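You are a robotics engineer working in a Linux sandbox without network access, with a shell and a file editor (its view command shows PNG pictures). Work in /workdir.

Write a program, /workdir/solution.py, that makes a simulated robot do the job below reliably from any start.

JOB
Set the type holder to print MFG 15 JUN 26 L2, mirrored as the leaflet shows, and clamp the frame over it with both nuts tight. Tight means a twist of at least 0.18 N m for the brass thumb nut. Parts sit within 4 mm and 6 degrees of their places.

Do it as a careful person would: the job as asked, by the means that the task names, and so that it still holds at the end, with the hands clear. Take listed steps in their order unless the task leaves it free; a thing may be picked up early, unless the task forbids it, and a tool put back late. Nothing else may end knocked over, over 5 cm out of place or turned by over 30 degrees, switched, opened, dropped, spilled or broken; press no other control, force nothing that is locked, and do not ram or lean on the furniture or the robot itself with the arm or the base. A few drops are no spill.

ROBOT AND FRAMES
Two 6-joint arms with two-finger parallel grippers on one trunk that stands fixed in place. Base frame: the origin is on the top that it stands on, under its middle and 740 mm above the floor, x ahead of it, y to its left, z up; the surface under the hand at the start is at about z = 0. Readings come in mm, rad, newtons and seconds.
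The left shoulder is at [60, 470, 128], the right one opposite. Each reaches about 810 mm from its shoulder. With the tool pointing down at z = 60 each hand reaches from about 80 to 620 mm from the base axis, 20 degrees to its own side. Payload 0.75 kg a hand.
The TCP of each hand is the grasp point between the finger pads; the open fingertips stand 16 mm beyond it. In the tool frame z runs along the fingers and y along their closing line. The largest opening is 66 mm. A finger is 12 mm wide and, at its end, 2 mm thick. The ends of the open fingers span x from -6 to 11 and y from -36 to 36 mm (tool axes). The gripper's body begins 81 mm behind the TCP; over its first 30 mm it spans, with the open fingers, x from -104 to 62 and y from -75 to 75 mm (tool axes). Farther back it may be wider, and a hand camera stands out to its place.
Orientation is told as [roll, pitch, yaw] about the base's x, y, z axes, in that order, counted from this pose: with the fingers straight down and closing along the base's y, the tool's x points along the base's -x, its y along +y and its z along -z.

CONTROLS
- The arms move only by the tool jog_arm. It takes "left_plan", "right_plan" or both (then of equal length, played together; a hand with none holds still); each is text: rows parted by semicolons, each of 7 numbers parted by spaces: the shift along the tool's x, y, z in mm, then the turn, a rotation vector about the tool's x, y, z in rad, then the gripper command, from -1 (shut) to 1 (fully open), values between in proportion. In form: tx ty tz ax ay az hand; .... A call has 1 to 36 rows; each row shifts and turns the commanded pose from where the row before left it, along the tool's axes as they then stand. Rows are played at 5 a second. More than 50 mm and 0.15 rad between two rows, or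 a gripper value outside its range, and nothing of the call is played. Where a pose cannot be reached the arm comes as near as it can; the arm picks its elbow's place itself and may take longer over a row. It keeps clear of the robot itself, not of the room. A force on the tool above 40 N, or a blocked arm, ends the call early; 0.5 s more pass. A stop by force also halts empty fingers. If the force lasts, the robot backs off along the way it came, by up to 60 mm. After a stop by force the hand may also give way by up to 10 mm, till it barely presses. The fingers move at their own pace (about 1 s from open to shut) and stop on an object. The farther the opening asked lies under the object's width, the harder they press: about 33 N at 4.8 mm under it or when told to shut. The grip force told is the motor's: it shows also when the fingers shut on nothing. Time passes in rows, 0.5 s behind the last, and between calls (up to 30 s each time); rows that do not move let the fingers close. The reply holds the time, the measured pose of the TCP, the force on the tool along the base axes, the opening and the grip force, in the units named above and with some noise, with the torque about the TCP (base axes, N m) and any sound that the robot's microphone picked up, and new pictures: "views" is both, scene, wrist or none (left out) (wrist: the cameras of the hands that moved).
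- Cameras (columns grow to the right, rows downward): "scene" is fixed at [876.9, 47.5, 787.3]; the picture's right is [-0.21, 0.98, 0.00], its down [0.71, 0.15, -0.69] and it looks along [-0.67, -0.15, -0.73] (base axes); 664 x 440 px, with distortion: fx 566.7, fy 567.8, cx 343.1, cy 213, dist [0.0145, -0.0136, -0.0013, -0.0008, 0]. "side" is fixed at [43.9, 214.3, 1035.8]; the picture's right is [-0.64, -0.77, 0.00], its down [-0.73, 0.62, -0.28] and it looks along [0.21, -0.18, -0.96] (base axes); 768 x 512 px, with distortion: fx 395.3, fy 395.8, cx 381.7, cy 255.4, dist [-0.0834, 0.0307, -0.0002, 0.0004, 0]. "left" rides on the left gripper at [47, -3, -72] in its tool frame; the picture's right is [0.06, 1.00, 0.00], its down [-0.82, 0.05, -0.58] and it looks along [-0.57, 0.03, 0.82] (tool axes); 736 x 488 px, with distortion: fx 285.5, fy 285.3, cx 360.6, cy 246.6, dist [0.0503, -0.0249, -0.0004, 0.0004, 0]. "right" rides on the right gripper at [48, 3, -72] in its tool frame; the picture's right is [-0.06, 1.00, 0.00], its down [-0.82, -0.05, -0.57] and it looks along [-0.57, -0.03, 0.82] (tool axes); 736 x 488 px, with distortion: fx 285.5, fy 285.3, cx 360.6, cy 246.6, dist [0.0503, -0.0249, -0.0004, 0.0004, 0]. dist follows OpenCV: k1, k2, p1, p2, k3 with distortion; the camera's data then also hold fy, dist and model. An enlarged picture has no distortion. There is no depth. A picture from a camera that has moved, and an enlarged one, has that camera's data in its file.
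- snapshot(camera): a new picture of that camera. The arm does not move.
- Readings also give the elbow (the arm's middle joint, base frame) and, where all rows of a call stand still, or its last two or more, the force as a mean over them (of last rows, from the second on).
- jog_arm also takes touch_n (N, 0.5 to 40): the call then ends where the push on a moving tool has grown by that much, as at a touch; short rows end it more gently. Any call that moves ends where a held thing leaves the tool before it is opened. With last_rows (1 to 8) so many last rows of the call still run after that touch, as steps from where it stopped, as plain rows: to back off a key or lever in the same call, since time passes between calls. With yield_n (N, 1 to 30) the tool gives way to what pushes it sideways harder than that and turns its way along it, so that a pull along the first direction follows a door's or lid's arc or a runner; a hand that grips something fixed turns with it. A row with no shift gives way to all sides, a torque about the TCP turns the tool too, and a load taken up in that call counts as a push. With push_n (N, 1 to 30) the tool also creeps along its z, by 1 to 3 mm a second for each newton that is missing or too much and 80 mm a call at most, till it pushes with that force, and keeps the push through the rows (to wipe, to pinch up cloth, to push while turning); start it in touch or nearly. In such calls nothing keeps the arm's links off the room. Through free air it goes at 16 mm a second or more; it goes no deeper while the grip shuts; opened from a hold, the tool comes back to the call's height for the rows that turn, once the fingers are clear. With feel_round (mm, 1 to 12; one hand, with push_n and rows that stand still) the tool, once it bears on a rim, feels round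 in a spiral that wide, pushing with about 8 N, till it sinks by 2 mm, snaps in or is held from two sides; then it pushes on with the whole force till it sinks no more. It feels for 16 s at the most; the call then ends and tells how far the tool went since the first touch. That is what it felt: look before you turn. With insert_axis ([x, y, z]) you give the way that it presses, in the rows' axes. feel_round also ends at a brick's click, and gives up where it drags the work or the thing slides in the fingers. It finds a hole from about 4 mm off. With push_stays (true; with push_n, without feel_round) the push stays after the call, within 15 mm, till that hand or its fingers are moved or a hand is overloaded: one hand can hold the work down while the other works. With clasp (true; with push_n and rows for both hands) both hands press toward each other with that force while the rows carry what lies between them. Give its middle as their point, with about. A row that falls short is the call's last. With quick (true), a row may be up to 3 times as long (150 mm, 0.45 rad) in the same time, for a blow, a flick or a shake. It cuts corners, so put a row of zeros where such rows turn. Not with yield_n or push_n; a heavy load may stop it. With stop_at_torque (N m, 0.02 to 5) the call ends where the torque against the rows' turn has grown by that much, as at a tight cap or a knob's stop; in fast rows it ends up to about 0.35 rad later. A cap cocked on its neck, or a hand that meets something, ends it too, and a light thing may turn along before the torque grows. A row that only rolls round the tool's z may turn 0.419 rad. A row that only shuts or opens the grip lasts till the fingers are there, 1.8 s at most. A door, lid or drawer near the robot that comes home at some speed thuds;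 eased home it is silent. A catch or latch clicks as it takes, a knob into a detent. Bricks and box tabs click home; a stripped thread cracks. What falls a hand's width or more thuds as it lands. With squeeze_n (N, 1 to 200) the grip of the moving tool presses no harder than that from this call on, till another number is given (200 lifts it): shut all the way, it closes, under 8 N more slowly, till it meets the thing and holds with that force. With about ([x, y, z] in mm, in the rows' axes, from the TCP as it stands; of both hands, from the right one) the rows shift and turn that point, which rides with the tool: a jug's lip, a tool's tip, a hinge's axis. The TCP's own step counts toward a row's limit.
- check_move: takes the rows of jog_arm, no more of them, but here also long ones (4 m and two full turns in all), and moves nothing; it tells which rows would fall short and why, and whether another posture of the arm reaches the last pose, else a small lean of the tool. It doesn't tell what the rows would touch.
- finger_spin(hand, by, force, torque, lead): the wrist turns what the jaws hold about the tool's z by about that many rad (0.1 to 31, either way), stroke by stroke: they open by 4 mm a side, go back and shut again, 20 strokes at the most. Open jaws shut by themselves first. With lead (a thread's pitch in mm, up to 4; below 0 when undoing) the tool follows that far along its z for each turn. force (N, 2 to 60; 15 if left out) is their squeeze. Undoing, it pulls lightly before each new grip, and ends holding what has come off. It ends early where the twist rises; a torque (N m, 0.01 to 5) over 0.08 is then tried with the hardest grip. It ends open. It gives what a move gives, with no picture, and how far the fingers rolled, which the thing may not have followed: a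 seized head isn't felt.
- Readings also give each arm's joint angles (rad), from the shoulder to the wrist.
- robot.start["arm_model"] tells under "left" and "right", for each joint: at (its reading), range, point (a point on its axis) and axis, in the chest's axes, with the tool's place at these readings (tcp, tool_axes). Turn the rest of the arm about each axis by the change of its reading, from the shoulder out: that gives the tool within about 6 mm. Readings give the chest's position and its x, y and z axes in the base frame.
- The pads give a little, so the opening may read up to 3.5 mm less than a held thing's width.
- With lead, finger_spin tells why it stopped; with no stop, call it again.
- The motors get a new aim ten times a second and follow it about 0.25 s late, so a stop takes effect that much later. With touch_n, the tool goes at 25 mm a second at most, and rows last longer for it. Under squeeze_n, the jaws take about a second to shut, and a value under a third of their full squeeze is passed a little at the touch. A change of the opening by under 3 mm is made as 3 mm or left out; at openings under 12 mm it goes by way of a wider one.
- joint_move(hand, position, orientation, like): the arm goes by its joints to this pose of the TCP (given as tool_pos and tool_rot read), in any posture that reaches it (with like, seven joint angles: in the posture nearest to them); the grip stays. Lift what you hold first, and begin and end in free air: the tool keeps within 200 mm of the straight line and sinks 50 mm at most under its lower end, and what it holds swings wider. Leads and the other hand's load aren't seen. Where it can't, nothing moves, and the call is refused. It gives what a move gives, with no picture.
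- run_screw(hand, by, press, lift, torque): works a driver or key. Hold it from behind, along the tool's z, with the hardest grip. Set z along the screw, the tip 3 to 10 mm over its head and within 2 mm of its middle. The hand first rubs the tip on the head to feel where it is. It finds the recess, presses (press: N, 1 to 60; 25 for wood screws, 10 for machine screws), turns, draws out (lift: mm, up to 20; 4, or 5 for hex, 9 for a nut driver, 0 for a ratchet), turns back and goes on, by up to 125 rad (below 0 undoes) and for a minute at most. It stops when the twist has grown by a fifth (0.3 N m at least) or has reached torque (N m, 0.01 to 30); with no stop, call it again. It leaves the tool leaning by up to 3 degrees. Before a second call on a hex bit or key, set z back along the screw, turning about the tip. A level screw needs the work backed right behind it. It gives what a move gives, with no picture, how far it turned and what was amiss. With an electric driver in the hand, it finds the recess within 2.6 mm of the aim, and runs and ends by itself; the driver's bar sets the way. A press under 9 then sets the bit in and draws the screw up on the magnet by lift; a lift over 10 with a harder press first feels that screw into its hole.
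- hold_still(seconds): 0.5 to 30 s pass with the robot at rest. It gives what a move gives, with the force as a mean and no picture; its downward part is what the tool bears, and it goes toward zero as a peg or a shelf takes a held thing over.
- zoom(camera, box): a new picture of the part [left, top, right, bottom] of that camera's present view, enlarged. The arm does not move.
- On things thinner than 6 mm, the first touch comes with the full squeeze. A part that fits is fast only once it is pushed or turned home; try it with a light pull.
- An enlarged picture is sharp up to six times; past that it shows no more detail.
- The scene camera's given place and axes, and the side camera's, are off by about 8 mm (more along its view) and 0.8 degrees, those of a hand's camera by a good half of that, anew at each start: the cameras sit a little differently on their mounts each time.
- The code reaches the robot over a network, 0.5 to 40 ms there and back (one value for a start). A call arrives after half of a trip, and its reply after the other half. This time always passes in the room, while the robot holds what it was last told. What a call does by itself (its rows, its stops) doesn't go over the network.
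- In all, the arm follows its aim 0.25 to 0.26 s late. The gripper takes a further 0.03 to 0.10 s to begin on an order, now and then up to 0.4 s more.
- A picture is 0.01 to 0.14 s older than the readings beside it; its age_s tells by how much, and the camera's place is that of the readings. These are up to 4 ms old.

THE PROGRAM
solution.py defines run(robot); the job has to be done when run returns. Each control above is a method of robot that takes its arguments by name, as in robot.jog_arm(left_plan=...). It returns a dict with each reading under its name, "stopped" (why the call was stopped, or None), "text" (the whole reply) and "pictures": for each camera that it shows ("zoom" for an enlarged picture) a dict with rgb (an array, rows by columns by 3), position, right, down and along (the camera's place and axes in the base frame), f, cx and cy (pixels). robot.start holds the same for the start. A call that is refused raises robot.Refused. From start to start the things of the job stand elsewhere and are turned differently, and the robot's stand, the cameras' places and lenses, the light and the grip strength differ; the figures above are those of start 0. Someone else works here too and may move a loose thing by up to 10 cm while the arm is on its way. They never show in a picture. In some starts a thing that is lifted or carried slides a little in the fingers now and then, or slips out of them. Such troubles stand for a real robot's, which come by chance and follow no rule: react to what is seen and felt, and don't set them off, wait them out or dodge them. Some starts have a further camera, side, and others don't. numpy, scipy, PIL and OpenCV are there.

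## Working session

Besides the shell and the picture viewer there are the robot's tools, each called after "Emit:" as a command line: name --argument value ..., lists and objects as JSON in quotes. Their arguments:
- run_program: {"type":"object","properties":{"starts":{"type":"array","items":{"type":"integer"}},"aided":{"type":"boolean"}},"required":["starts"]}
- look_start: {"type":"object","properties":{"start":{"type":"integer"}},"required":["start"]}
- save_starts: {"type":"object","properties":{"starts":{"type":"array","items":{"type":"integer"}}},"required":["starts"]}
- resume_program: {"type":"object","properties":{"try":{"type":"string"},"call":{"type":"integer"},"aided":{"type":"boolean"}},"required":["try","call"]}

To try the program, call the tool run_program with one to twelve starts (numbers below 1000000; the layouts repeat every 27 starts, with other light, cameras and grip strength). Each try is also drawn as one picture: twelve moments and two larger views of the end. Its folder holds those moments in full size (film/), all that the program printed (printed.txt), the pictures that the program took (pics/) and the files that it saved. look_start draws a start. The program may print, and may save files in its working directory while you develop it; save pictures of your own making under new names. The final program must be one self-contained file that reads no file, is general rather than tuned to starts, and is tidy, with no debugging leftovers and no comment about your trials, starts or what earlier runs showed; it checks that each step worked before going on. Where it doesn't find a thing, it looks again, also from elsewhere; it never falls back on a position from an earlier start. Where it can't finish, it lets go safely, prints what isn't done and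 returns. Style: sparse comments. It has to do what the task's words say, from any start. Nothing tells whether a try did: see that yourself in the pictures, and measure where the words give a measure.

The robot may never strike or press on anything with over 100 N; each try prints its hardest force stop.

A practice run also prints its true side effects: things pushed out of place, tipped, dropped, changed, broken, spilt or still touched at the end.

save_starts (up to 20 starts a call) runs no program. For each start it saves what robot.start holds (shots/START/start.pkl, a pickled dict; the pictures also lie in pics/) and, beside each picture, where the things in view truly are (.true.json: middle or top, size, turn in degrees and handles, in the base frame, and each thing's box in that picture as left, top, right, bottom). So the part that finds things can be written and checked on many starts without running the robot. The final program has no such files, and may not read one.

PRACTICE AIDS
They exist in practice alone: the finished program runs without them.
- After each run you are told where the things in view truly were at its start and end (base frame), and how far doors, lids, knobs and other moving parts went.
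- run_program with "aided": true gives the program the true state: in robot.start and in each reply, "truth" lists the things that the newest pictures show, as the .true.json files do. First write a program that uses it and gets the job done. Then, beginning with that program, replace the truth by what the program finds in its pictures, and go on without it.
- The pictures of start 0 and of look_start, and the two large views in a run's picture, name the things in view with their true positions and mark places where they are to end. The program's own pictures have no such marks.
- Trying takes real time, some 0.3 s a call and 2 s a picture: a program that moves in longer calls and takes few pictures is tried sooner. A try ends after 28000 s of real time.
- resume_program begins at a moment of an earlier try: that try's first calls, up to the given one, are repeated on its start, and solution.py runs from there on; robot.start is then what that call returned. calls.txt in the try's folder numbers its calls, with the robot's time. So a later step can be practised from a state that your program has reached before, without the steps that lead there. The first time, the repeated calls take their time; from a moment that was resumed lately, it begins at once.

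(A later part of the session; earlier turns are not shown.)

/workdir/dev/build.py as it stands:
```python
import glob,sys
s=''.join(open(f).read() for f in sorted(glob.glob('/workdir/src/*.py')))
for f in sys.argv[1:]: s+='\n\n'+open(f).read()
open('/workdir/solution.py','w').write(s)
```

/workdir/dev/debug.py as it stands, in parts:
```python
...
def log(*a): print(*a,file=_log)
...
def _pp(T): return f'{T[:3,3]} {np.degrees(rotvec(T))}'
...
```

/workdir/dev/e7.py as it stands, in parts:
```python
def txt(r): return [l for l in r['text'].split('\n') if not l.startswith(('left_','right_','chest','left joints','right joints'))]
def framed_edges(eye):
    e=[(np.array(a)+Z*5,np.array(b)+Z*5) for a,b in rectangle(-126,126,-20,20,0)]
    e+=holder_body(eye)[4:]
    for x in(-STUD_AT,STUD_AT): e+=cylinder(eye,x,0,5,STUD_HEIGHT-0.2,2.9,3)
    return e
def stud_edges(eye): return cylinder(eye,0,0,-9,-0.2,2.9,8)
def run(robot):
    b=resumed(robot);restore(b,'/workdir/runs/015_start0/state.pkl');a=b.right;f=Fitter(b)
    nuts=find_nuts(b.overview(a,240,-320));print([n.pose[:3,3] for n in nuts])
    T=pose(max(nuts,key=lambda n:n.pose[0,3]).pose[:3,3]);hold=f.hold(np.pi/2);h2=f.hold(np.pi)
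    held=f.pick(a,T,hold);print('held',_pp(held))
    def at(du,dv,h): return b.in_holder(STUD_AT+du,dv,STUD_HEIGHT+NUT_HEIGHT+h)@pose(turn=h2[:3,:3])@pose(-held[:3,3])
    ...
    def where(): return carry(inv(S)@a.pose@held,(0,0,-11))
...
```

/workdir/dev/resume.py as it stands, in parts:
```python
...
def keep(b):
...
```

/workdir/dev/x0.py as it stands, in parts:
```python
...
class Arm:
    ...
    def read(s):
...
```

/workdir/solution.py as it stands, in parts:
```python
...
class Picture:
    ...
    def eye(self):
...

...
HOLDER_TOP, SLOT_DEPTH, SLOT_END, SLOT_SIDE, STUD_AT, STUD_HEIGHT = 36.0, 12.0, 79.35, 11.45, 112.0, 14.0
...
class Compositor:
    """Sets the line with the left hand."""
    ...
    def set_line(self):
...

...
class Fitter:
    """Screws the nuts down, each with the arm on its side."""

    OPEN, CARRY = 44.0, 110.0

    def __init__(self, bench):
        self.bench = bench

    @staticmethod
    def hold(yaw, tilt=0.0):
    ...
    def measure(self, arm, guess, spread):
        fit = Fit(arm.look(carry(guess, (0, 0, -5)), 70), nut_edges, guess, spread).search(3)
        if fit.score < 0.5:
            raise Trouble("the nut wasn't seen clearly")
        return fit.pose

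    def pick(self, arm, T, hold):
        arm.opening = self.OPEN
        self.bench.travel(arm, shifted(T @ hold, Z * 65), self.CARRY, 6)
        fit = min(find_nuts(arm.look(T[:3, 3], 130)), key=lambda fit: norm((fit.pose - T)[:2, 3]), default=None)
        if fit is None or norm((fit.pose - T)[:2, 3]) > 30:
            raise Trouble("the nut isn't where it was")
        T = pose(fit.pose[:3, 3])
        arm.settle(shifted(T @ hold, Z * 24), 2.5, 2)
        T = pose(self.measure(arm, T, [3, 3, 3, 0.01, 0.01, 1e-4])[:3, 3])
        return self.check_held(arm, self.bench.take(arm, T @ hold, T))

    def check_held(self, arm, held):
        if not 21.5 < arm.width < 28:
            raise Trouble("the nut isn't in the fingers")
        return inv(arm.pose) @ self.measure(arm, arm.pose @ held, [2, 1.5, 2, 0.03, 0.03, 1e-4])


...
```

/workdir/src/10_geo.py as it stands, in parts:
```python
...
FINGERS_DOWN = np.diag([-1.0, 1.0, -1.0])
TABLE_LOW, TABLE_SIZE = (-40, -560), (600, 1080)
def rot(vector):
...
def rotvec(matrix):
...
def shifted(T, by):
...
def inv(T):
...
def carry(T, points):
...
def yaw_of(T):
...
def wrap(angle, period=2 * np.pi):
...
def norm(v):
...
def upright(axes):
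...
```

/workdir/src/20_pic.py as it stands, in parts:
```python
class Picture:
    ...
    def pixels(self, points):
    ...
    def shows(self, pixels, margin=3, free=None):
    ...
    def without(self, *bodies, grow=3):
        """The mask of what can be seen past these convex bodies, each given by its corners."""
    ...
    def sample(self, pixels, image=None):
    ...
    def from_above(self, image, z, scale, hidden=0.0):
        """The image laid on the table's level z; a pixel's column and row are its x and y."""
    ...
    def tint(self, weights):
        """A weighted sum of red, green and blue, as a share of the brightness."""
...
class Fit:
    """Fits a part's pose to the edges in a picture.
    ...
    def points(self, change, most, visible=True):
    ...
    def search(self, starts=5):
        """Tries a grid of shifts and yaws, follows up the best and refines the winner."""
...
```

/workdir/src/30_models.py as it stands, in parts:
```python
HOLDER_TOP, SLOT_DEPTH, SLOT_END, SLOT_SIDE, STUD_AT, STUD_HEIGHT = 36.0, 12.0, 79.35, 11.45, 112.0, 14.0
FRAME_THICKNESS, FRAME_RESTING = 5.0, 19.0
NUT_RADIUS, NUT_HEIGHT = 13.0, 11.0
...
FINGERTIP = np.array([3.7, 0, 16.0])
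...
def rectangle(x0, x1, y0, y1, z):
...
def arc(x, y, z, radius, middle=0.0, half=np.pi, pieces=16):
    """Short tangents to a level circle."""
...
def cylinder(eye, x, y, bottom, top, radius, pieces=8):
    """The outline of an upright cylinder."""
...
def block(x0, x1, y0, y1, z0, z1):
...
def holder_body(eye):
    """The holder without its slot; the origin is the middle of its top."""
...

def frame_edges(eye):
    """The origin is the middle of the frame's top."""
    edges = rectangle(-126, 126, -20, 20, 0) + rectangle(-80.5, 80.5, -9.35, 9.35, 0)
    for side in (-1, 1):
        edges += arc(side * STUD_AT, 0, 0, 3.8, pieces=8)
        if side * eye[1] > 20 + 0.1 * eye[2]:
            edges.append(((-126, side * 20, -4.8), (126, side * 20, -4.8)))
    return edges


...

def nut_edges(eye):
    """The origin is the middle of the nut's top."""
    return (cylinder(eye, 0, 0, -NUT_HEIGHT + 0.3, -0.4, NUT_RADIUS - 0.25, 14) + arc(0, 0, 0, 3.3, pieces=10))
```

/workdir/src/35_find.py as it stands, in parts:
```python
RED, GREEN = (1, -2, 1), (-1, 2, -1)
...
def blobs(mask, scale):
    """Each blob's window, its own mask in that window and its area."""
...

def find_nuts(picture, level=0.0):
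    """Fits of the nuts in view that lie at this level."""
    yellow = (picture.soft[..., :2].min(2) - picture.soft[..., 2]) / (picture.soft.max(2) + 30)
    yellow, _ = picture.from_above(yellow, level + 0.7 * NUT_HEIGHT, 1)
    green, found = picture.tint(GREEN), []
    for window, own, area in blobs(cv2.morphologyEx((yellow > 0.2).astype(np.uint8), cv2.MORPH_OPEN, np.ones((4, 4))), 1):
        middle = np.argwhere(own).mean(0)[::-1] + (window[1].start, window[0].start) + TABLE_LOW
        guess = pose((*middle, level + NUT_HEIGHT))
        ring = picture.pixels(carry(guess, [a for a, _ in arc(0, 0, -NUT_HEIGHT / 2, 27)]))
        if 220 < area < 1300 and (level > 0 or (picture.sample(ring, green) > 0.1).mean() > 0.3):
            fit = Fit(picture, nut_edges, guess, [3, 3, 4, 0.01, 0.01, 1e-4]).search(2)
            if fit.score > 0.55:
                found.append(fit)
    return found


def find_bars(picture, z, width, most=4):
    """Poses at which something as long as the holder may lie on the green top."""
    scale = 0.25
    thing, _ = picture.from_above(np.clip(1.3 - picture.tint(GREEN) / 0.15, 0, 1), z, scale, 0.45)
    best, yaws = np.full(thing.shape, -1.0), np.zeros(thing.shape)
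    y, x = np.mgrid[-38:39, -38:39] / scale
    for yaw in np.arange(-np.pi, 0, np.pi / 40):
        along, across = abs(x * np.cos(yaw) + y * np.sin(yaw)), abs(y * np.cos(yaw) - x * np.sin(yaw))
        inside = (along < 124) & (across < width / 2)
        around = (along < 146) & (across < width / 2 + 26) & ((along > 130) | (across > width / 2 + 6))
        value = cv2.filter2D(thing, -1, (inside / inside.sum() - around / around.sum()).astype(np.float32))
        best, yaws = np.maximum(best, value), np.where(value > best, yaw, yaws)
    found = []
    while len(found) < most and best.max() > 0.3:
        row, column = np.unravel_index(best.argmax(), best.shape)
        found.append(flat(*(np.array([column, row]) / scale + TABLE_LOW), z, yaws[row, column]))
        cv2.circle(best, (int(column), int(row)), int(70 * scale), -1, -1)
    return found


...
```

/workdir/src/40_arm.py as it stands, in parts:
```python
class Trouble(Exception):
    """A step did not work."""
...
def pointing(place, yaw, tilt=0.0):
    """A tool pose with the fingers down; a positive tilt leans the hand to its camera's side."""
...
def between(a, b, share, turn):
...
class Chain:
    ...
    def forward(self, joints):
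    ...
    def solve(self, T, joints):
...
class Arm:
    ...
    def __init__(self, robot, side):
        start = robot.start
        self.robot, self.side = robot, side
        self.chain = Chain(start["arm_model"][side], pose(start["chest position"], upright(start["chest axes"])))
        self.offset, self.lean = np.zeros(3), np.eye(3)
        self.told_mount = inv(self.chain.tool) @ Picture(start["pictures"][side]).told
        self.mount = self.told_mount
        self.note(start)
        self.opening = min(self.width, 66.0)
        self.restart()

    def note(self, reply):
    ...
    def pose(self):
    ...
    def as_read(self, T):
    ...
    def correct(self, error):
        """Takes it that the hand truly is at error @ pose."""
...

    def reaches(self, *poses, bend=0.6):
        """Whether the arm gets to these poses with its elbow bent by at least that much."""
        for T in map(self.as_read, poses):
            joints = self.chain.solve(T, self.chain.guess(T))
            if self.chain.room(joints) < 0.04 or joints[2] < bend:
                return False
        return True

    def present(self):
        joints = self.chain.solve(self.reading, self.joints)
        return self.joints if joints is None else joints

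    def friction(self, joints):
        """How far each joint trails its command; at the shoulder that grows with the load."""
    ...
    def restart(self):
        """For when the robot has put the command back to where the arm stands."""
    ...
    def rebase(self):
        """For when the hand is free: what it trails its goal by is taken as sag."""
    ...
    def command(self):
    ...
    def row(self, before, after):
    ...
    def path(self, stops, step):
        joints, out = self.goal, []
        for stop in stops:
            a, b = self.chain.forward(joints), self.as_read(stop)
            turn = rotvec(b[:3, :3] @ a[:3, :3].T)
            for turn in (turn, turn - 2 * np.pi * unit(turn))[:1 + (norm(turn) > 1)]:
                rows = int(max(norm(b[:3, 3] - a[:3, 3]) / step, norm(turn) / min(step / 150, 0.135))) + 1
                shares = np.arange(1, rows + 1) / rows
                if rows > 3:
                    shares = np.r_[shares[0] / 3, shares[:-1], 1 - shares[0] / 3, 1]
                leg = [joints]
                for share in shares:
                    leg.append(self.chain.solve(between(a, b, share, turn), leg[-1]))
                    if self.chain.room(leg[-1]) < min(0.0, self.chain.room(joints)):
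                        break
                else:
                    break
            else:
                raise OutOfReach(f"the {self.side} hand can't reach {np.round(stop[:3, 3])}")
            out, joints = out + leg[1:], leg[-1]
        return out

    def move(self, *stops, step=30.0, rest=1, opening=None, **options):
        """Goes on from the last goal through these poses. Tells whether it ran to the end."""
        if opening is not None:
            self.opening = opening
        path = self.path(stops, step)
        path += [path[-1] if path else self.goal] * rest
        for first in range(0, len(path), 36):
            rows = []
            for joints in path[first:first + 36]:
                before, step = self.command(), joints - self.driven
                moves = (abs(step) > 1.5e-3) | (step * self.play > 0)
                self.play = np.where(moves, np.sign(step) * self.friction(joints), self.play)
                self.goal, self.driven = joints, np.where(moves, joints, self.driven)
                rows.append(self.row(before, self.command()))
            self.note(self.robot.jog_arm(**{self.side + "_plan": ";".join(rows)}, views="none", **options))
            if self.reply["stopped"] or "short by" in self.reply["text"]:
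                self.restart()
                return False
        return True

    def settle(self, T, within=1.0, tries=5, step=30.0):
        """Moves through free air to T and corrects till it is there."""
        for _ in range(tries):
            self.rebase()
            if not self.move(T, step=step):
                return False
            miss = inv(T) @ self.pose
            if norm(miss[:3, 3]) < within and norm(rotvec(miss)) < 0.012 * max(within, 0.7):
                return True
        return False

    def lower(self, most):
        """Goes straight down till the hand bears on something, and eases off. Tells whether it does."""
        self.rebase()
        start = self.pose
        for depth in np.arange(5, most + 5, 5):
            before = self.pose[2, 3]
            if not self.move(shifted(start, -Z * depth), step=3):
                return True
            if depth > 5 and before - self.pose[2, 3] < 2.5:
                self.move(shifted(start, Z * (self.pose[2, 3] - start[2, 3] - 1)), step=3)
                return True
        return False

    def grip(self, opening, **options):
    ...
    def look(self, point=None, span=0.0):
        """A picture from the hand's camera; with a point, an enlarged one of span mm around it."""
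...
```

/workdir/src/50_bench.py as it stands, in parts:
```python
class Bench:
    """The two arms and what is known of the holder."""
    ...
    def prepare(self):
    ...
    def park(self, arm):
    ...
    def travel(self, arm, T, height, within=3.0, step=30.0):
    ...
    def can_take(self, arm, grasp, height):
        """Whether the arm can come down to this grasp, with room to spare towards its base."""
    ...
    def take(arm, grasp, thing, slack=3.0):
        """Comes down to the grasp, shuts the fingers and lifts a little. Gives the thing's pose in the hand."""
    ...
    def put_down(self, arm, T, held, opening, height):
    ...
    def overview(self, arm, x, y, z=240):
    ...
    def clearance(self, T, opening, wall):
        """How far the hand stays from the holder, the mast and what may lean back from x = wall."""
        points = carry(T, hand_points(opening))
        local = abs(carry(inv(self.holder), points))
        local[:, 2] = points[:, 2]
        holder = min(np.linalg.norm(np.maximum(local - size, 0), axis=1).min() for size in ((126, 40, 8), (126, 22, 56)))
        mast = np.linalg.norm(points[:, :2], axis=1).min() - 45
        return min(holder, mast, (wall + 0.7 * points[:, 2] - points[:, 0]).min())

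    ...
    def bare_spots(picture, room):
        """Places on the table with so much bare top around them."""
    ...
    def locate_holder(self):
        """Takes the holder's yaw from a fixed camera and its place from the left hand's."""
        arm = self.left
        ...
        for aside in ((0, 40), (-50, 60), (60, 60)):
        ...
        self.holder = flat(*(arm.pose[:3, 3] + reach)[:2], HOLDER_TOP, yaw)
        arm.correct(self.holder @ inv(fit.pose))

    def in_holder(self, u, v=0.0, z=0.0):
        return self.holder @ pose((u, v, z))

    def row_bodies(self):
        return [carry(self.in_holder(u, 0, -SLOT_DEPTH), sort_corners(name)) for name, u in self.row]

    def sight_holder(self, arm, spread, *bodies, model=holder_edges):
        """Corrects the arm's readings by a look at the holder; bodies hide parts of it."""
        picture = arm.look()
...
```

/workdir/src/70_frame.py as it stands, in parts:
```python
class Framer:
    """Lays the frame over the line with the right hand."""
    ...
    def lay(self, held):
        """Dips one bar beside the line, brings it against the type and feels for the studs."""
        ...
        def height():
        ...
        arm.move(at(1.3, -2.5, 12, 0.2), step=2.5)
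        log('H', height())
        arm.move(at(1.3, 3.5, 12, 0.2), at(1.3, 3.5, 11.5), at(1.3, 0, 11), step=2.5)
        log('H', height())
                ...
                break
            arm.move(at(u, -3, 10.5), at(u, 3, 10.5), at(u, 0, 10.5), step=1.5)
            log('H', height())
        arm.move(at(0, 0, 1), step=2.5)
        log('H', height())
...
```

```bash
cd /workdir && python3 - <<'E'
s=open('src/40_arm.py').read()
s=s.replace("min(step / 150, 0.135)","min(step / 150, 0.133)")
old=s[s.index("        path = self.path(stops, step)\n        path += "):s.index("    def settle(self")]
new='''        path, rows = self.path(stops, step), []
        for joints in path + [path[-1] if path else self.goal] * rest:
            before, change = self.command(), joints - self.driven
            moves = (abs(change) > 1.5e-3) | (change * self.play > 0)
            self.play = np.where(moves, np.sign(change) * self.friction(joints), self.play)
            self.goal, self.driven = joints, np.where(moves, joints, self.driven)
            after = self.command()
            turn = rotvec(after[:3, :3] @ before[:3, :3].T)
            poses = [before, between(before, after, 0.5, turn), after] if norm(turn) > 0.148 else [before, after]
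            rows += [self.row(a, b) for a, b in zip(poses, poses[1:])]
        for first in range(0, len(rows), 36):
            plan = {self.side + "_plan": ";".join(rows[first:first + 36])}
            self.note(self.robot.jog_arm(**plan, views="none", **options))
            if self.reply["stopped"] or "short by" in self.reply["text"]:
                self.restart()
                return False
        return True

    def spin(self, place, point, angle, wobble=0.0, **options):
        """Turns the upright hand clockwise about its point, which stays at place or circles round it."""
        yaw = yaw_of(self.lean @ self.chain.forward(self.goal)[:3, :3] @ FINGERS_DOWN)
        shares = np.linspace(0, 1, int(abs(angle) / 0.13) + 2)[1:]
        circle = [wobble * np.sin(np.pi * s) ** 2 * rot(Z * 8 * np.pi * s)[0] for s in shares]
        return self.move(*(pointing(place + off, yaw - angle * s) @ pose(-point) for s, off in zip(shares, circle)),
                         step=20, **options)

'''
s=s.replace(old,new)
open('src/40_arm.py','w').write(s)

s=open('src/30_models.py').read()
s=s.replace('''def frame_edges(eye):''','''def framed_edges(eye):
    """The holder with the frame on it."""
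    return holder_body(eye)[4:] + rectangle(-126, 126, -20, 20, FRAME_THICKNESS)


def stud_edges(eye):
    """The origin is the middle of the stud's top."""
    return cylinder(eye, 0, 0, FRAME_THICKNESS - STUD_HEIGHT, -0.2, 2.9)


def frame_edges(eye):''')
s=s.replace('''def nut_edges(eye):''','''def nut_corners():
    return np.array([point for z in (0, -NUT_HEIGHT) for point, _ in arc(0, 0, z, NUT_RADIUS)])


def nut_edges(eye):''')
s=s.replace("return (cylinder(eye, 0, 0, -NUT_HEIGHT + 0.3, -0.4, NUT_RADIUS - 0.25, 14) + arc(0, 0, 0, 3.3, pieces=10))","return cylinder(eye, 0, 0, -NUT_HEIGHT + 0.3, -0.4, NUT_RADIUS - 0.25, 14) + arc(0, 0, 0, 3.3, pieces=10)")
open('src/30_models.py','w').write(s)

s=open('src/35_find.py').read()
old=s[s.index("def find_nuts("):s.index("def find_bars(")]
new='''def find_nuts(picture, level=0.0):
    """Fits of the nuts in view that lie at this level."""
    yellow = (picture.soft[..., :2].min(2) - picture.soft[..., 2]) / (picture.soft.max(2) + 30)
    above, _ = picture.from_above(yellow, level + 0.7 * NUT_HEIGHT, 1)
    green, found = picture.tint(GREEN), []

    def share(image, least, T, z, radius):
        ring = picture.pixels(carry(T, [point for point, _ in arc(0, 0, z, radius)]))
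        return (picture.sample(ring, image) > least).mean()

    for window, own, area in blobs(cv2.morphologyEx((above > 0.2).astype(np.uint8), cv2.MORPH_OPEN, np.ones((4, 4))), 1):
        middle = np.argwhere(own).mean(0)[::-1] + (window[1].start, window[0].start) + TABLE_LOW
        guess = pose((*middle, level + NUT_HEIGHT))
        if 220 < area < 1300 and (level > 0 or share(green, 0.1, guess, -NUT_HEIGHT / 2, 27) > 0.3):
            fit = Fit(picture, nut_edges, guess, [3, 3, 4, 0.01, 0.01, 1e-4]).search(2)
            if fit.score > 0.5 and share(yellow, 0.15, fit.pose, 0, 10) > 0.85:
                found.append(fit)
    return found


'''
s=s.replace(old,new)
open('src/35_find.py','w').write(s)

s=open('src/50_bench.py').read()
s=s.replace("mast = np.linalg.norm(points[:, :2], axis=1).min() - 45","mast = (np.linalg.norm(points[:, :2], axis=1) - np.where(points[:, 2] < 75, 48, 28)).min()")
s=s.replace('''    def row_bodies(self):''','''    def holder_bodies(self):
        return [carry(self.holder, block(-126, 126, -40, 40, -36, -28)), carry(self.holder, block(-126, 126, -22, 22, -28, 18))]

    def row_bodies(self):''')
open('src/50_bench.py','w').write(s)

s=open('src/70_frame.py').read()
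s=s.replace("        log('H', height())\n","").replace("            log('H', height())\n","").replace("        arm.move(at(0, 0, 1), step=2.5)","        arm.move(at(0, 0, 2), step=2.5)")
s=s.replace("step=1.5)\n    ","step=1.5)\n    ").replace("step=1.5)\n            arm.move(at(0, 0, 2)","step=1.5)\n        arm.move(at(0, 0, 2)")
s+='''
    def fit_frame(self):
        held = self.pick()
        if not any(self.lay(held) for _ in range(3)):
            raise Trouble("the frame didn't go over the studs")
'''
open('src/70_frame.py','w').write(s)
E
cat > src/80_nuts.py <<'E'


class Fitter:
    """Screws the nuts down, each with the arm on its side."""

    OPEN, CARRY, STROKE, TWIST = 44.0, 110.0, 4.5, 0.25

    def __init__(self, bench):
        self.bench = bench
        self.loose = []

    def survey(self, wanted):
        """Looks the table over till so many loose nuts are known, each with the picture that shows it."""
        bench, self.loose = self.bench, []
        x, y = bench.holder[:2, 3]
        views = [(bench.right, x - 5, y - 50, 240), (bench.right, 160, -260, 300), (bench.right, 330, -280, 300),
                 (bench.right, 130, -90, 260), (bench.right, x + 70, y - 60, 250), (bench.left, x - 20, y + 130, 250),
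                 (bench.left, 150, 250, 280), (bench.left, 330, 250, 280)]
        for arm, *view in views:
            bench.clear_for(arm)
            picture = bench.overview(arm, *view)
            picture.free = picture.without(*bench.holder_bodies(), grow=-2)
            for rough in find_nuts(picture):
                if all(norm((rough.pose - T)[:2, 3]) > 24 for T, _ in self.loose):
                    for fit in find_nuts(arm.look(rough.pose[:3, 3], 110)):
                        if norm((fit.pose - rough.pose)[:2, 3]) < 10 and bench.beside_holder(fit.pose):
                            self.loose.append((pose((*rough.pose[:2, 3], NUT_HEIGHT)), picture))
            if len(self.loose) >= wanted:
                return
        if not self.loose:
            raise Trouble("no loose nut was found")

    @staticmethod
    def hold(yaw, tilt=0.0):
        """The hand's pose in a nut's frame, with the nut's middle between the fingertips."""
        return pointing((0, 0, -NUT_HEIGHT / 2), yaw, tilt) @ pose(3 * Z - FINGERTIP)

    def best_hold(self, arm, T, picture, tilts):
        """The hold that leaves the most room for the fingers and the hand, if there is one."""
        green, wall = picture.tint(GREEN), max(T[0, 3] + 35, 335)
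        landing = np.array([(x, side * y, 0) for x in (-3, 10) for y in (21, 27, 33) for side in (-1, 1)])
        holds = []
        for tilt in tilts:
            for yaw in np.arange(24) * np.pi / 12:
                grasp = T @ self.hold(yaw, tilt)
                spots = picture.pixels(carry(grasp, landing) * (1, 1, 0))
                bare = np.where(picture.shows(spots), picture.sample(spots, green) > 0.06, 0.7).mean()
                room = self.bench.clearance(grasp, self.OPEN, wall)
                if room > 2:
                    holds.append((min(room, 22) + 50 * bare - 25 * abs(tilt) + 2 * np.cos(yaw - arm.easy_yaw), yaw, tilt))
        return next((self.hold(yaw, tilt) for _, yaw, tilt in sorted(holds, reverse=True)
                     if self.bench.can_take(arm, T @ self.hold(yaw, tilt), self.CARRY)), None)

    def measure(self, arm, guess, spread):
        fit = Fit(arm.look(carry(guess, (0, 0, -5)), 90), nut_edges, guess, spread).search(3)
        if fit.score < 0.4:
            raise Trouble("the nut wasn't seen clearly")
        return fit.pose

    def pick(self, arm, T, hold):
        arm.opening = self.OPEN
        self.bench.travel(arm, shifted(T @ hold, Z * 70), self.CARRY, 6)
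        fit = min(find_nuts(arm.look(T[:3, 3], 140)), key=lambda fit: norm((fit.pose - T)[:2, 3]), default=None)
        if fit is None or norm((fit.pose - T)[:2, 3]) > 30:
            raise Trouble("the nut isn't where it was")
        T = pose(fit.pose[:3, 3])
        arm.settle(shifted(T @ hold, Z * 24), 2.5, 2)
        T = pose(self.measure(arm, T, [3, 3, 3, 0.01, 0.01, 1e-4])[:3, 3])
        return self.check_held(arm, self.bench.take(arm, T @ hold, T))

    def check_held(self, arm, held):
        if not 21.5 < arm.width < 28:
            raise Trouble("the nut isn't in the fingers")
        return inv(arm.pose) @ self.measure(arm, arm.pose @ held, [2, 1.5, 2, 0.03, 0.03, 1e-4])

    def relay(self, arm, T, picture):
        """Brings a nut to where this arm can take it upright."""
        bench = self.bench
        for carrier in (arm, bench.other(arm)):
            bench.clear_for(carrier)
            hold = self.best_hold(carrier, T, picture, (0, -0.2, 0.2, -0.4, 0.4, -0.6, 0.6))
            if hold is not None:
                break
        else:
            raise Trouble("a nut is out of reach")
        tilt = np.arcsin(-hold[2, 0]) * -1
        aim = np.array([170, 0 if carrier is not arm else arm.chain.shoulder[1] * 0.4])
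        for x in (150, bench.holder[0, 3] + 60):
            view = bench.overview(carrier, x, aim[1] + carrier.chain.shoulder[1] * 0.1)
            spots = bench.bare_spots(view, 36)
            for spot in spots[np.argsort(np.linalg.norm((spots - aim) * (0.5, 1), axis=1))][:90:3]:
                stage = pose((*spot, NUT_HEIGHT))
                if arm.reaches(stage @ self.hold(arm.easy_yaw), bend=0.95):
                    landing = self.best_hold(carrier, stage, view, [tilt])
                    if landing is not None and bench.clearance(stage @ self.hold(0), self.OPEN, 999) > 8:
                        self.pick(carrier, T, hold)
                        return pose((*bench.put_down(carrier, stage, inv(landing), self.OPEN, self.CARRY)[:2, 3], NUT_HEIGHT)), view
        raise Trouble("there is no room to hand a nut over")

    def start_thread(self, arm, stud, held):
        """Sets the nut on the stud, gives it its first turn and tries it with a light pull."""
        bench, top = self.bench, stud[:3, 3]
        yaw = min((0, np.pi), key=lambda yaw: arm.joints_for(pointing(top, yaw))[5] % -99 if False else wrap(arm.joints_for(pointing(top, yaw))[5] - 0.35))

        def at(back, height):
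            return pointing(top + Z * height, yaw) @ pose(-X * back - point)

        point = carry(held, (0, 0, -NUT_HEIGHT))
        bench.travel(arm, at(22, 50), self.CARRY, 8, step=25)
        held = self.check_held(arm, held)
        point = carry(held, (0, 0, -NUT_HEIGHT))
        bench.sight_holder(arm, 6, carry(arm.pose @ held, nut_corners()), model=framed_edges)
        arm.settle(at(20, 15), 2.5, 2, step=10)
        nut = carry(arm.pose @ held, nut_corners())
        bench.sight_holder(arm, 2, nut, model=framed_edges)
        picture = arm.look(top, 60)
        fit = Fit(picture, stud_edges, stud, [1.5, 1.5, 0.3, 1e-4, 1e-4, 1e-4], free=picture.without(nut)).search(3)
        if fit.score > 0.4:
            arm.correct(stud @ inv(fit.pose))
        arm.settle(at(0, 11), 1.5, 2, step=8)
        arm.settle(at(0, 3.5), 0.9, 4, step=5)
        arm.move(at(0, -5), step=2)
        arm.spin(top - 5 * Z, point, min(2.7 - arm.joints[5], self.STROKE), wobble=3)
        arm.move(pose(top + 10 * Z - arm.pose[:3, :3] @ point, arm.pose[:3, :3]), step=4)
        if not 21.5 < arm.width < 28:
            raise Trouble("the nut left the fingers")
        if carry(arm.pose, point)[2] - top[2] > 4.5:
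            return False
        arm.move(pose(top - 2 * Z - arm.pose[:3, :3] @ point, arm.pose[:3, :3]), step=4)
        return True

    def run_down(self, arm, stud):
        """Turns the nut stroke by stroke till two grips in a row end at the twist asked for."""
        place, resisted = stud[:3, 3] - 4 * Z, 0
        for _ in range(18):
            arm.grip(38)
            arm.rebase()
            arm.spin(place, FINGERTIP, -0.3 if resisted else -self.STROKE / 2 - arm.joints[5])
            arm.settle(pointing(place, yaw_of(arm.pose @ pose(turn=FINGERS_DOWN))) @ pose(-FINGERTIP), 2.2, 2, step=5, unless_there=True)
            if not 21.5 < arm.grip(0) < 28:
                raise Trouble("the nut isn't on its stud")
            arm.spin(place, FINGERTIP, 0.6 if resisted else self.STROKE, stop_at_torque=self.TWIST)
            resisted = resisted + 1 if "torque" in (arm.reply["stopped"] or "") else 0
            if resisted == 2:
                return
        raise Trouble("the nut didn't get tight")

    def fasten(self, arm, u, wanted):
        bench, stud = self.bench, self.bench.in_holder(u, 0, STUD_HEIGHT)
        if len(self.loose) < wanted:
            self.survey(wanted)
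        self.loose.sort(key=lambda nut: nut[0][1, 3] * np.sign(arm.chain.shoulder[1]))
        T, picture = self.loose.pop()
        bench.clear_for(arm)
        hold = self.best_hold(arm, T, picture, [0])
        if hold is None:
            T, picture = self.relay(arm, T, picture)
            bench.clear_for(arm)
            hold = self.best_hold(arm, T, picture, [0])
            if hold is None:
                raise Trouble("the nut is out of reach")
        held = self.pick(arm, T, hold)
        if not any(self.start_thread(arm, stud, held) for _ in range(4)):
            raise Trouble("the nut didn't take on its stud")
        self.run_down(arm, stud)
        arm.grip(38)
        arm.rebase()
        arm.move(shifted(arm.pose, Z * 20), shifted(arm.pose, Z * 60), step=12)
E
sed -n '/def lay/,$p' src/70_frame.py
```

```text
    def lay(self, held):
        """Dips one bar beside the line, brings it against the type and feels for the studs."""
        arm, bench = self.arm, self.bench

        def at(u, v, height, roll=0.0):
            return bench.in_holder(u, v, height) @ pose(turn=rot(X * roll)) @ pose(Z * FRAME_THICKNESS) @ inv(held)

        def height():
            return carry(inv(bench.holder) @ arm.pose @ held, (0, 0, -FRAME_THICKNESS))[2]

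        def sight(spread, model):
            bench.sight_holder(arm, spread, *(carry(arm.pose @ held, bar) for bar in frame_bars()), model=model)

        bench.travel(arm, at(0, -50, 55), self.CARRY, 8, step=20)
        held = self.check_held(held)
        sight(8, holder_edges)
        arm.settle(at(1.3, -32, 32), 2.5, 2, step=12)
        sight(2, holder_edges)
        arm.settle(at(1.3, -2.5, 27, 0.2), 1.5, 3, step=8)
        held = self.check_held(held)
        sight(1.5, holder_body)
        arm.settle(at(1.3, -2.5, 22, 0.2), 1.2, 3, step=5)
        arm.move(at(1.3, -2.5, 12, 0.2), step=2.5)
        arm.move(at(1.3, 3.5, 12, 0.2), at(1.3, 3.5, 11.5), at(1.3, 0, 11), step=2.5)
        for u in (1, -1, -3, -1, 1, 3):
            if height() < 12:
                break
            arm.move(at(u, -3, 10.5), at(u, 3, 10.5), at(u, 0, 10.5), step=1.5)
        arm.move(at(0, 0, 2), step=2.5)
        if height() > 7:
            arm.move(at(0, 0, 35), step=6)
            return False
        arm.grip(54)
        arm.move(shifted(arm.pose, Z * 25), shifted(arm.pose, Z * 70), step=12)
        return True

    def fit_frame(self):
        held = self.pick()
        if not any(self.lay(held) for _ in range(3)):
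            raise Trouble("the frame didn't go over the studs")
```

```bash
cd /workdir && python3 - <<'E'
s=open('src/80_nuts.py').read()
s=s.replace("tilt = np.arcsin(-hold[2, 0]) * -1","tilt = -np.arcsin(hold[2, 0])")
a=s.index("        yaw = min((0, np.pi), key=");b=s.index("\n",a)
s=s[:a]+"        yaw = min((0, np.pi), key=lambda yaw: (arm.joints_for(pointing(top + 20 * Z, yaw))[5] + 2.6) % (2 * np.pi))"+s[b:]
s=s.replace(", 2.2, 2, step=5, unless_there=True)",", 2.2, 2, step=5)")
open('src/80_nuts.py','w').write(s)
s=open('src/40_arm.py').read()
old=s[s.index("    def reaches(self"):s.index("    def present(self):")]
new='''    def joints_for(self, T):
        return self.chain.solve(self.as_read(T), self.chain.guess(self.as_read(T)))

    def reaches(self, *poses, bend=0.6):
        """Whether the arm gets to these poses with its elbow bent by at least that much."""
        return all(self.chain.room(joints) > 0.04 and joints[2] > bend for joints in map(self.joints_for, poses))

'''
s=s.replace(old,new)
s=s.replace("        self.offset, self.lean = np.zeros(3), np.eye(3)\n","        self.easy_yaw = -np.sign(self.chain.shoulder[1]) * np.pi / 2\n        self.offset, self.lean = np.zeros(3), np.eye(3)\n")
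old=s[s.index("        for _ in range(tries):\n            self.rebase()"):s.index("    def lower(self")]
new='''        for _ in range(tries):
            miss = inv(T) @ self.pose
            if norm(miss[:3, 3]) < within and norm(rotvec(miss)) < 0.012 * max(within, 0.7):
                return
            self.rebase()
            if not self.move(T, step=step):
                raise Trouble(f"the {self.side} hand was stopped")

'''
s=s.replace(old,new)
open('src/40_arm.py','w').write(s)
s=open('src/50_bench.py').read()
s=s.replace('''    @staticmethod
    def way(''','''    def other(self, arm):
        return self.left if arm is self.right else self.right

    def clear_for(self, arm):
        idle = self.other(arm)
        if norm((idle.pose - self.PARKS[idle.side])[:3, 3]) > 50:
            self.park(idle)

    @staticmethod
    def way(''')
s=s.replace('''    def holder_bodies(self):''','''    def beside_holder(self, T):
        return bool((abs(carry(inv(self.holder), T[:3, 3])[:2]) > (126, 36)).any())

    def holder_bodies(self):''')
s=s.replace('''        arm.correct(self.holder @ inv(fit.pose))

    def in_holder''','''        arm.correct(self.holder @ inv(fit.pose))

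    def take_bearings(self, arm):
        """Corrects an arm's readings by a look at the holder from well above."""
        self.clear_for(arm)
        x, y = self.holder[:2, 3]
        self.travel(arm, pointing((x, y + 0.1 * arm.chain.shoulder[1], 190), 0), 150, within=20)
        self.sight_holder(arm, 12)

    def in_holder''')
open('src/50_bench.py','w').write(s)
s=open('src/70_frame.py').read()
s=s.replace("        held = self.pick()\n","        self.bench.take_bearings(self.arm)\n        held = self.pick()\n")
open('src/70_frame.py','w').write(s)
E
cat > dev/e9.py <<'E'
def run(robot):
    b=Bench(robot);b.prepare();log(_pp(b.holder));c=Compositor(b)
    c.set_line();keep(b);log('## line done')
    Framer(b).fit_frame();keep(b);log('## frame done')
    f=Fitter(b);f.fasten(b.right,STUD_AT,2);log('## nut done');f.fasten(b.left,-STUD_AT,1);log('## nut done')
    b.park(b.left);b.park(b.right)
E
python3 dev/build.py dev/resume.py dev/e9.py dev/debug.py && python3 -m py_compile solution.py
```

```text
(no output)
```

Emit:
run_program --starts '[1,3,5,6]'

```text
start 1: the program crashed; ended at 267 s after 223 calls; force stops 0; side effects: none; picture: runs/023_start1/film.png
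truly, at the start (base frame, mm): mfg type middle [209.0, 279.0, 19.0], turned -73.0 degrees; figure one type middle [119.0, 191.0, 19.0], turned -73.0 degrees; figure five type middle [190.0, 152.0, 19.0], turned -73.0 degrees; june type middle [138.0, 318.0, 19.0], turned -73.0 degrees; figure two type middle [85.0, 301.0, 19.0], turned -73.0 degrees; figure six type middle [243.0, 168.0, 19.0], turned -73.0 degrees; letter l type middle [155.0, 263.0, 19.0], turned -73.0 degrees; figure two type middle [226.0, 224.0, 19.0], turned -73.0 degrees; clamp frame middle [256.0, -345.0, 17.0], turned -90.0 degrees; brass thumb nut middle [144.0, -135.0, 6.0], turned 90.0 degrees; brass thumb nut middle [34.0, -262.0, 6.0], turned -89.0 degrees; leaflet middle [454.0, 56.0, 133.0], turned -85.0 degrees; figure three type middle [192.0, 334.0, 19.0], turned -73.0 degrees; july type middle [172.0, 207.0, 19.0], turned -73.0 degrees; type case middle [164.0, 235.0, 6.0], turned -73.0 degrees; figure seven type middle [102.0, 246.0, 19.0], turned -73.0 degrees
truly, at the end (base frame, mm): mfg type middle [235.0, -111.0, 39.0], turned -90.0 degrees; figure one type middle [235.0, -86.0, 39.0], turned -90.0 degrees; figure five type middle [235.0, -72.0, 39.0], turned -90.0 degrees; june type middle [235.0, -47.0, 39.0], turned -90.0 degrees; figure two type middle [85.0, 301.0, 19.0], turned -73.0 degrees; figure six type middle [235.0, -8.0, 39.0], turned -91.0 degrees; letter l type middle [235.0, 6.0, 39.0], turned -90.0 degrees; figure two type middle [235.0, -22.0, 39.0], turned -90.0 degrees; clamp frame middle [256.0, -345.0, 17.0], turned -90.0 degrees; brass thumb nut middle [144.0, -135.0, 6.0], turned 90.0 degrees; brass thumb nut middle [34.0, -262.0, 6.0],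 turned -89.0 degrees; exp type middle [136.0, 135.0, 19.0], turned -73.0 degrees; leaflet middle [454.0, 56.0, 133.0], turned -85.0 degrees; july type middle [173.0, 207.0, 19.0], turned -73.0 degrees; frame rest middle [256.0, -345.0, 7.0], turned -90.0 degrees; type case middle [164.0, 235.0, 6.0], turned -73.0 degrees
Traceback (most recent call last):
  File "solution.py", line 1555, in run
    try:_run(robot)
        ~~~~^^^^^^^
  File "solution.py", line 1511, in run
    c.set_line();keep(b);log('## line done')
    ~~~~~~~~~~^^
  File "solution.py", line 1229, in set_line
    self.set_sort(name)
    ~~~~~~~~~~~~~^^^^^^
  File "solution.py", line 1210, in set_sort
    T = self.facing(name, max((s for s in self.known if s[0] == name), key=lambda s: s[2])[1])
                          ~~~^^^^^^^^^^^^^^^^^^^^^^^^^^^^^^^^^^^^^^^^^^^^^^^^^^^^^^^^^^^^^
ValueError: max() iterable argument is empty

start 3: the program crashed; ended at 430 s after 327 calls; force stops 0; side effects: wj type frame is still touched; picture: runs/023_start3/film.png
truly, at the start (base frame, mm): mfg type middle [346.0, 297.0, 19.0], turned -97.0 degrees; figure one type middle [228.0, 253.0, 19.0], turned -97.0 degrees; figure five type middle [276.0, 188.0, 19.0], turned -97.0 degrees; june type middle [297.0, 361.0, 19.0], turned -97.0 degrees; figure two type middle [242.0, 368.0, 19.0], turned -97.0 degrees; figure six type middle [332.0, 181.0, 19.0], turned -97.0 degrees; letter l type middle [290.0, 303.0, 19.0], turned -97.0 degrees; figure two type middle [339.0, 239.0, 19.0], turned -97.0 degrees; clamp frame middle [311.0, -349.0, 17.0], turned -59.0 degrees; brass thumb nut middle [339.0, -58.0, 6.0], turned 25.0 degrees; brass thumb nut middle [341.0, -112.0, 6.0],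 turned 76.0 degrees; figure three type middle [353.0, 354.0, 19.0], turned -97.0 degrees; july type middle [283.0, 246.0, 19.0], turned -97.0 degrees; leaflet middle [552.0, 34.0, 133.0], turned -92.0 degrees; type case middle [287.0, 275.0, 6.0], turned -97.0 degrees; figure seven type middle [235.0, 310.0, 19.0], turned -97.0 degrees
truly, at the end (base frame, mm): mfg type middle [285.0, -59.0, 39.0], turned -90.0 degrees; figure one type middle [285.0, -34.0, 39.0], turned -90.0 degrees; figure five type middle [285.0, -20.0, 39.0], turned -90.0 degrees; june type middle [285.0, 5.0, 39.0], turned -90.0 degrees; figure two type middle [285.0, 30.0, 39.0], turned -90.0 degrees; figure six type middle [285.0, 44.0, 39.0], turned -90.0 degrees; letter l type middle [285.0, 58.0, 39.0], turned -90.0 degrees; figure two type middle [285.0, 72.0, 39.0], turned -90.0 degrees; clamp frame middle [275.0, 4.0, 69.0], turned -90.0 degrees; brass thumb nut middle [339.0, -58.0, 6.0], turned 25.0 degrees; brass thumb nut middle [341.0, -112.0, 6.0], turned 76.0 degrees; exp type middle [221.0, 195.0, 19.0], turned -97.0 degrees; figure seven type middle [235.0, 310.0, 19.0], turned -97.0 degrees; july type middle [283.0, 246.0, 19.0], turned -97.0 degrees; type case middle [287.0, 275.0, 6.0], turned -97.0 degrees; figure three type middle [353.0, 354.0, 19.0], turned -97.0 degrees
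Traceback (most recent call last):
  File "solution.py", line 1555, in run
    try:_run(robot)
        ~~~~^^^^^^^
  File "solution.py", line 1512, in run
    Framer(b).fit_frame();keep(b);log('## frame done')
    ~~~~~~~~~~~~~~~~~~~^^
  File "solution.py", line 1319, in fit_frame
    raise Trouble("the frame didn't go over the studs")
<run_path>.Trouble: the frame didn't go over the studs

start 5: the program crashed; ended at 6 s after 3 calls; force stops 0; side effects: none; picture: runs/023_start5/film.png
truly, at the start (base frame, mm): mfg type middle [212.0, 273.0, 19.0], turned -60.0 degrees; figure one type middle [144.0, 167.0, 19.0], turned -60.0 degrees; figure five type middle [221.0, 145.0, 19.0], turned -60.0 degrees; june type middle [134.0, 295.0, 19.0], turned -60.0 degrees; figure two type middle [86.0, 267.0, 19.0], turned -60.0 degrees; figure six type middle [270.0, 173.0, 19.0], turned -60.0 degrees; letter l type middle [163.0, 245.0, 19.0], turned -60.0 degrees; figure two type middle [241.0, 223.0, 19.0], turned -60.0 degrees; clamp frame middle [402.0, -374.0, 17.0], turned -78.0 degrees; brass thumb nut middle [399.0, -24.0, 6.0], turned -3.0 degrees; brass thumb nut middle [167.0, -397.0, 6.0], turned 172.0 degrees; july type middle [192.0, 195.0, 19.0], turned -60.0 degrees; exp type middle [173.0, 117.0, 19.0], turned -60.0 degrees; type case middle [178.0, 220.0, 6.0], turned -60.0 degrees; figure seven type middle [115.0, 217.0, 19.0], turned -60.0 degrees; figure three type middle [183.0, 323.0, 19.0], turned -60.0 degrees
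truly, at the end (base frame, mm): mfg type middle [212.0, 273.0, 19.0], turned -60.0 degrees; figure one type middle [144.0, 167.0, 19.0], turned -60.0 degrees; figure five type middle [221.0, 145.0, 19.0], turned -60.0 degrees; june type middle [134.0, 295.0, 19.0], turned -60.0 degrees; figure two type middle [86.0, 267.0, 19.0], turned -60.0 degrees; figure six type middle [270.0, 173.0, 19.0], turned -60.0 degrees; letter l type middle [163.0, 245.0, 19.0], turned -60.0 degrees; figure two type middle [241.0, 223.0, 19.0], turned -60.0 degrees; clamp frame middle [402.0, -374.0, 17.0], turned -78.0 degrees; brass thumb nut middle [399.0, -24.0, 6.0], turned -3.0 degrees; brass thumb nut middle [167.0, -397.0, 6.0], turned 172.0 degrees; figure three type middle [183.0, 323.0, 19.0], turned -60.0 degrees; july type middle [192.0, 195.0, 19.0], turned -60.0 degrees; type case middle [178.0, 220.0, 6.0], turned -60.0 degrees; frame rest middle [402.0, -374.0, 7.0], turned -78.0 degrees; figure seven type middle [115.0, 217.0, 19.0], turned -60.0 degrees
Traceback (most recent call last):
  File "solution.py", line 1555, in run
    try:_run(robot)
        ~~~~^^^^^^^
  File "solution.py", line 1510, in run
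    b=Bench(robot);b.prepare();log(_pp(b.holder));c=Compositor(b)
                   ~~~~~~~~~^^
  File "solution.py", line 930, in prepare
    self.locate_holder()
    ~~~~~~~~~~~~~~~~~~^^
  File "solution.py", line 1017, in locate_holder
    self.travel(arm, pointing((*(middle + aside), 200), 0), 200, within=15)
    ~~~~~~~~~~~^^^^^^^^^^^^^^^^^^^^^^^^^^^^^^^^^^^^^^^^^^^^^^^^^^^^^^^^^^^^
  File "solution.py", line 952, in travel
    if not arm.move(*self.way(arm, T, height), step=step):
           ~~~~~~~~^^^^^^^^^^^^^^^^^^^^^^^^^^^^^^^^^^^^^^
  File "solution.py", line 1530, in _move
    q0=self.present();ok=_om(self,*stops,**k);goal=self.chain.forward(self.goal)
                         ~~~^^^^^^^^^^^^^^^^^
  File "solution.py", line 830, in move
    path, rows = self.path(stops, step), []
                 ~~~~~~~~~^^^^^^^^^^^^^
  File "solution.py", line 822, in path
    raise OutOfReach(f"the {self.side} hand can't reach {np.round(stop[:3, 3])}")
<run_path>.OutOfReach: the left hand can't reach [293. -24. 200.]

start 6: the program crashed; ended at 351 s after 301 calls; force stops 0; side effects: wj type frame is still touched; picture: runs/023_start6/film.png
truly, at the start (base frame, mm): mfg type middle [332.0, 339.0, 19.0], turned -107.0 degrees; figure one type middle [208.0, 317.0, 19.0], turned -107.0 degrees; figure five type middle [244.0, 245.0, 19.0], turned -107.0 degrees; june type middle [295.0, 411.0, 19.0], turned -107.0 degrees; figure two type middle [242.0, 428.0, 19.0], turned -107.0 degrees; figure six type middle [298.0, 228.0, 19.0], turned -107.0 degrees; letter l type middle [278.0, 356.0, 19.0], turned -107.0 degrees; figure two type middle [315.0, 284.0, 19.0], turned -107.0 degrees; clamp frame middle [334.0, -257.0, 17.0], turned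 -110.0 degrees; brass thumb nut middle [194.0, -76.0, 6.0], turned 152.0 degrees; brass thumb nut middle [152.0, -356.0, 6.0], turned 0.0 degrees; figure three type middle [349.0, 395.0, 19.0], turned -107.0 degrees; july type middle [261.0, 300.0, 19.0], turned -107.0 degrees; type case middle [270.0, 328.0, 6.0], turned -107.0 degrees; figure seven type middle [225.0, 372.0, 19.0], turned -107.0 degrees; leaflet middle [560.0, 23.0, 133.0], turned -83.0 degrees
truly, at the end (base frame, mm): mfg type middle [285.0, -61.0, 39.0], turned -90.0 degrees; figure one type middle [285.0, -36.0, 39.0], turned -90.0 degrees; figure five type middle [285.0, -22.0, 39.0], turned -90.0 degrees; june type middle [285.0, 3.0, 39.0], turned -90.0 degrees; figure two type middle [285.0, 28.0, 39.0], turned -90.0 degrees; figure six type middle [285.0, 42.0, 39.0], turned -90.0 degrees; letter l type middle [285.0, 56.0, 39.0], turned -90.0 degrees; figure two type middle [285.0, 70.0, 39.0], turned -90.0 degrees; clamp frame middle [282.0, -2.0, 68.0], turned -91.0 degrees; brass thumb nut middle [194.0, -76.0, 6.0], turned 152.0 degrees; brass thumb nut middle [152.0, -356.0, 6.0], turned 0.0 degrees; july type middle [261.0, 300.0, 19.0], turned -107.0 degrees; figure seven type middle [225.0, 372.0, 19.0], turned -107.0 degrees; exp type middle [191.0, 261.0, 19.0], turned -107.0 degrees; type case middle [270.0, 328.0, 6.0], turned -107.0 degrees; figure three type middle [349.0, 395.0, 19.0], turned -107.0 degrees
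Traceback (most recent call last):
  File "solution.py", line 1555, in run
    try:_run(robot)
        ~~~~^^^^^^^
  File "solution.py", line 1512, in run
    Framer(b).fit_frame();keep(b);log('## frame done')
    ~~~~~~~~~~~~~~~~~~~^^
  File "solution.py", line 1318, in fit_frame
    if not any(self.lay(held) for _ in range(3)):
           ~~~^^^^^^^^^^^^^^^^^^^^^^^^^^^^^^^^^^
  File "solution.py", line 1318, in <genexpr>
    if not any(self.lay(held) for _ in range(3)):
               ~~~~~~~~^^^^^^
  File "solution.py", line 1299, in lay
    sight(1.5, holder_body)
    ~~~~~^^^^^^^^^^^^^^^^^^
  File "solution.py", line 1290, in sight
    bench.sight_holder(arm, spread, *(carry(arm.pose @ held, bar) for bar in frame_bars()), model=model)
    ~~~~~~~~~~~~~~~~~~^^^^^^^^^^^^^^^^^^^^^^^^^^^^^^^^^^^^^^^^^^^^^^^^^^^^^^^^^^^^^^^^^^^^^^^^^^^^^^^^^^
  File "solution.py", line 1055, in sight_holder
    raise Trouble("the holder wasn't seen clearly")
<run_path>.Trouble: the holder wasn't seen clearly
```

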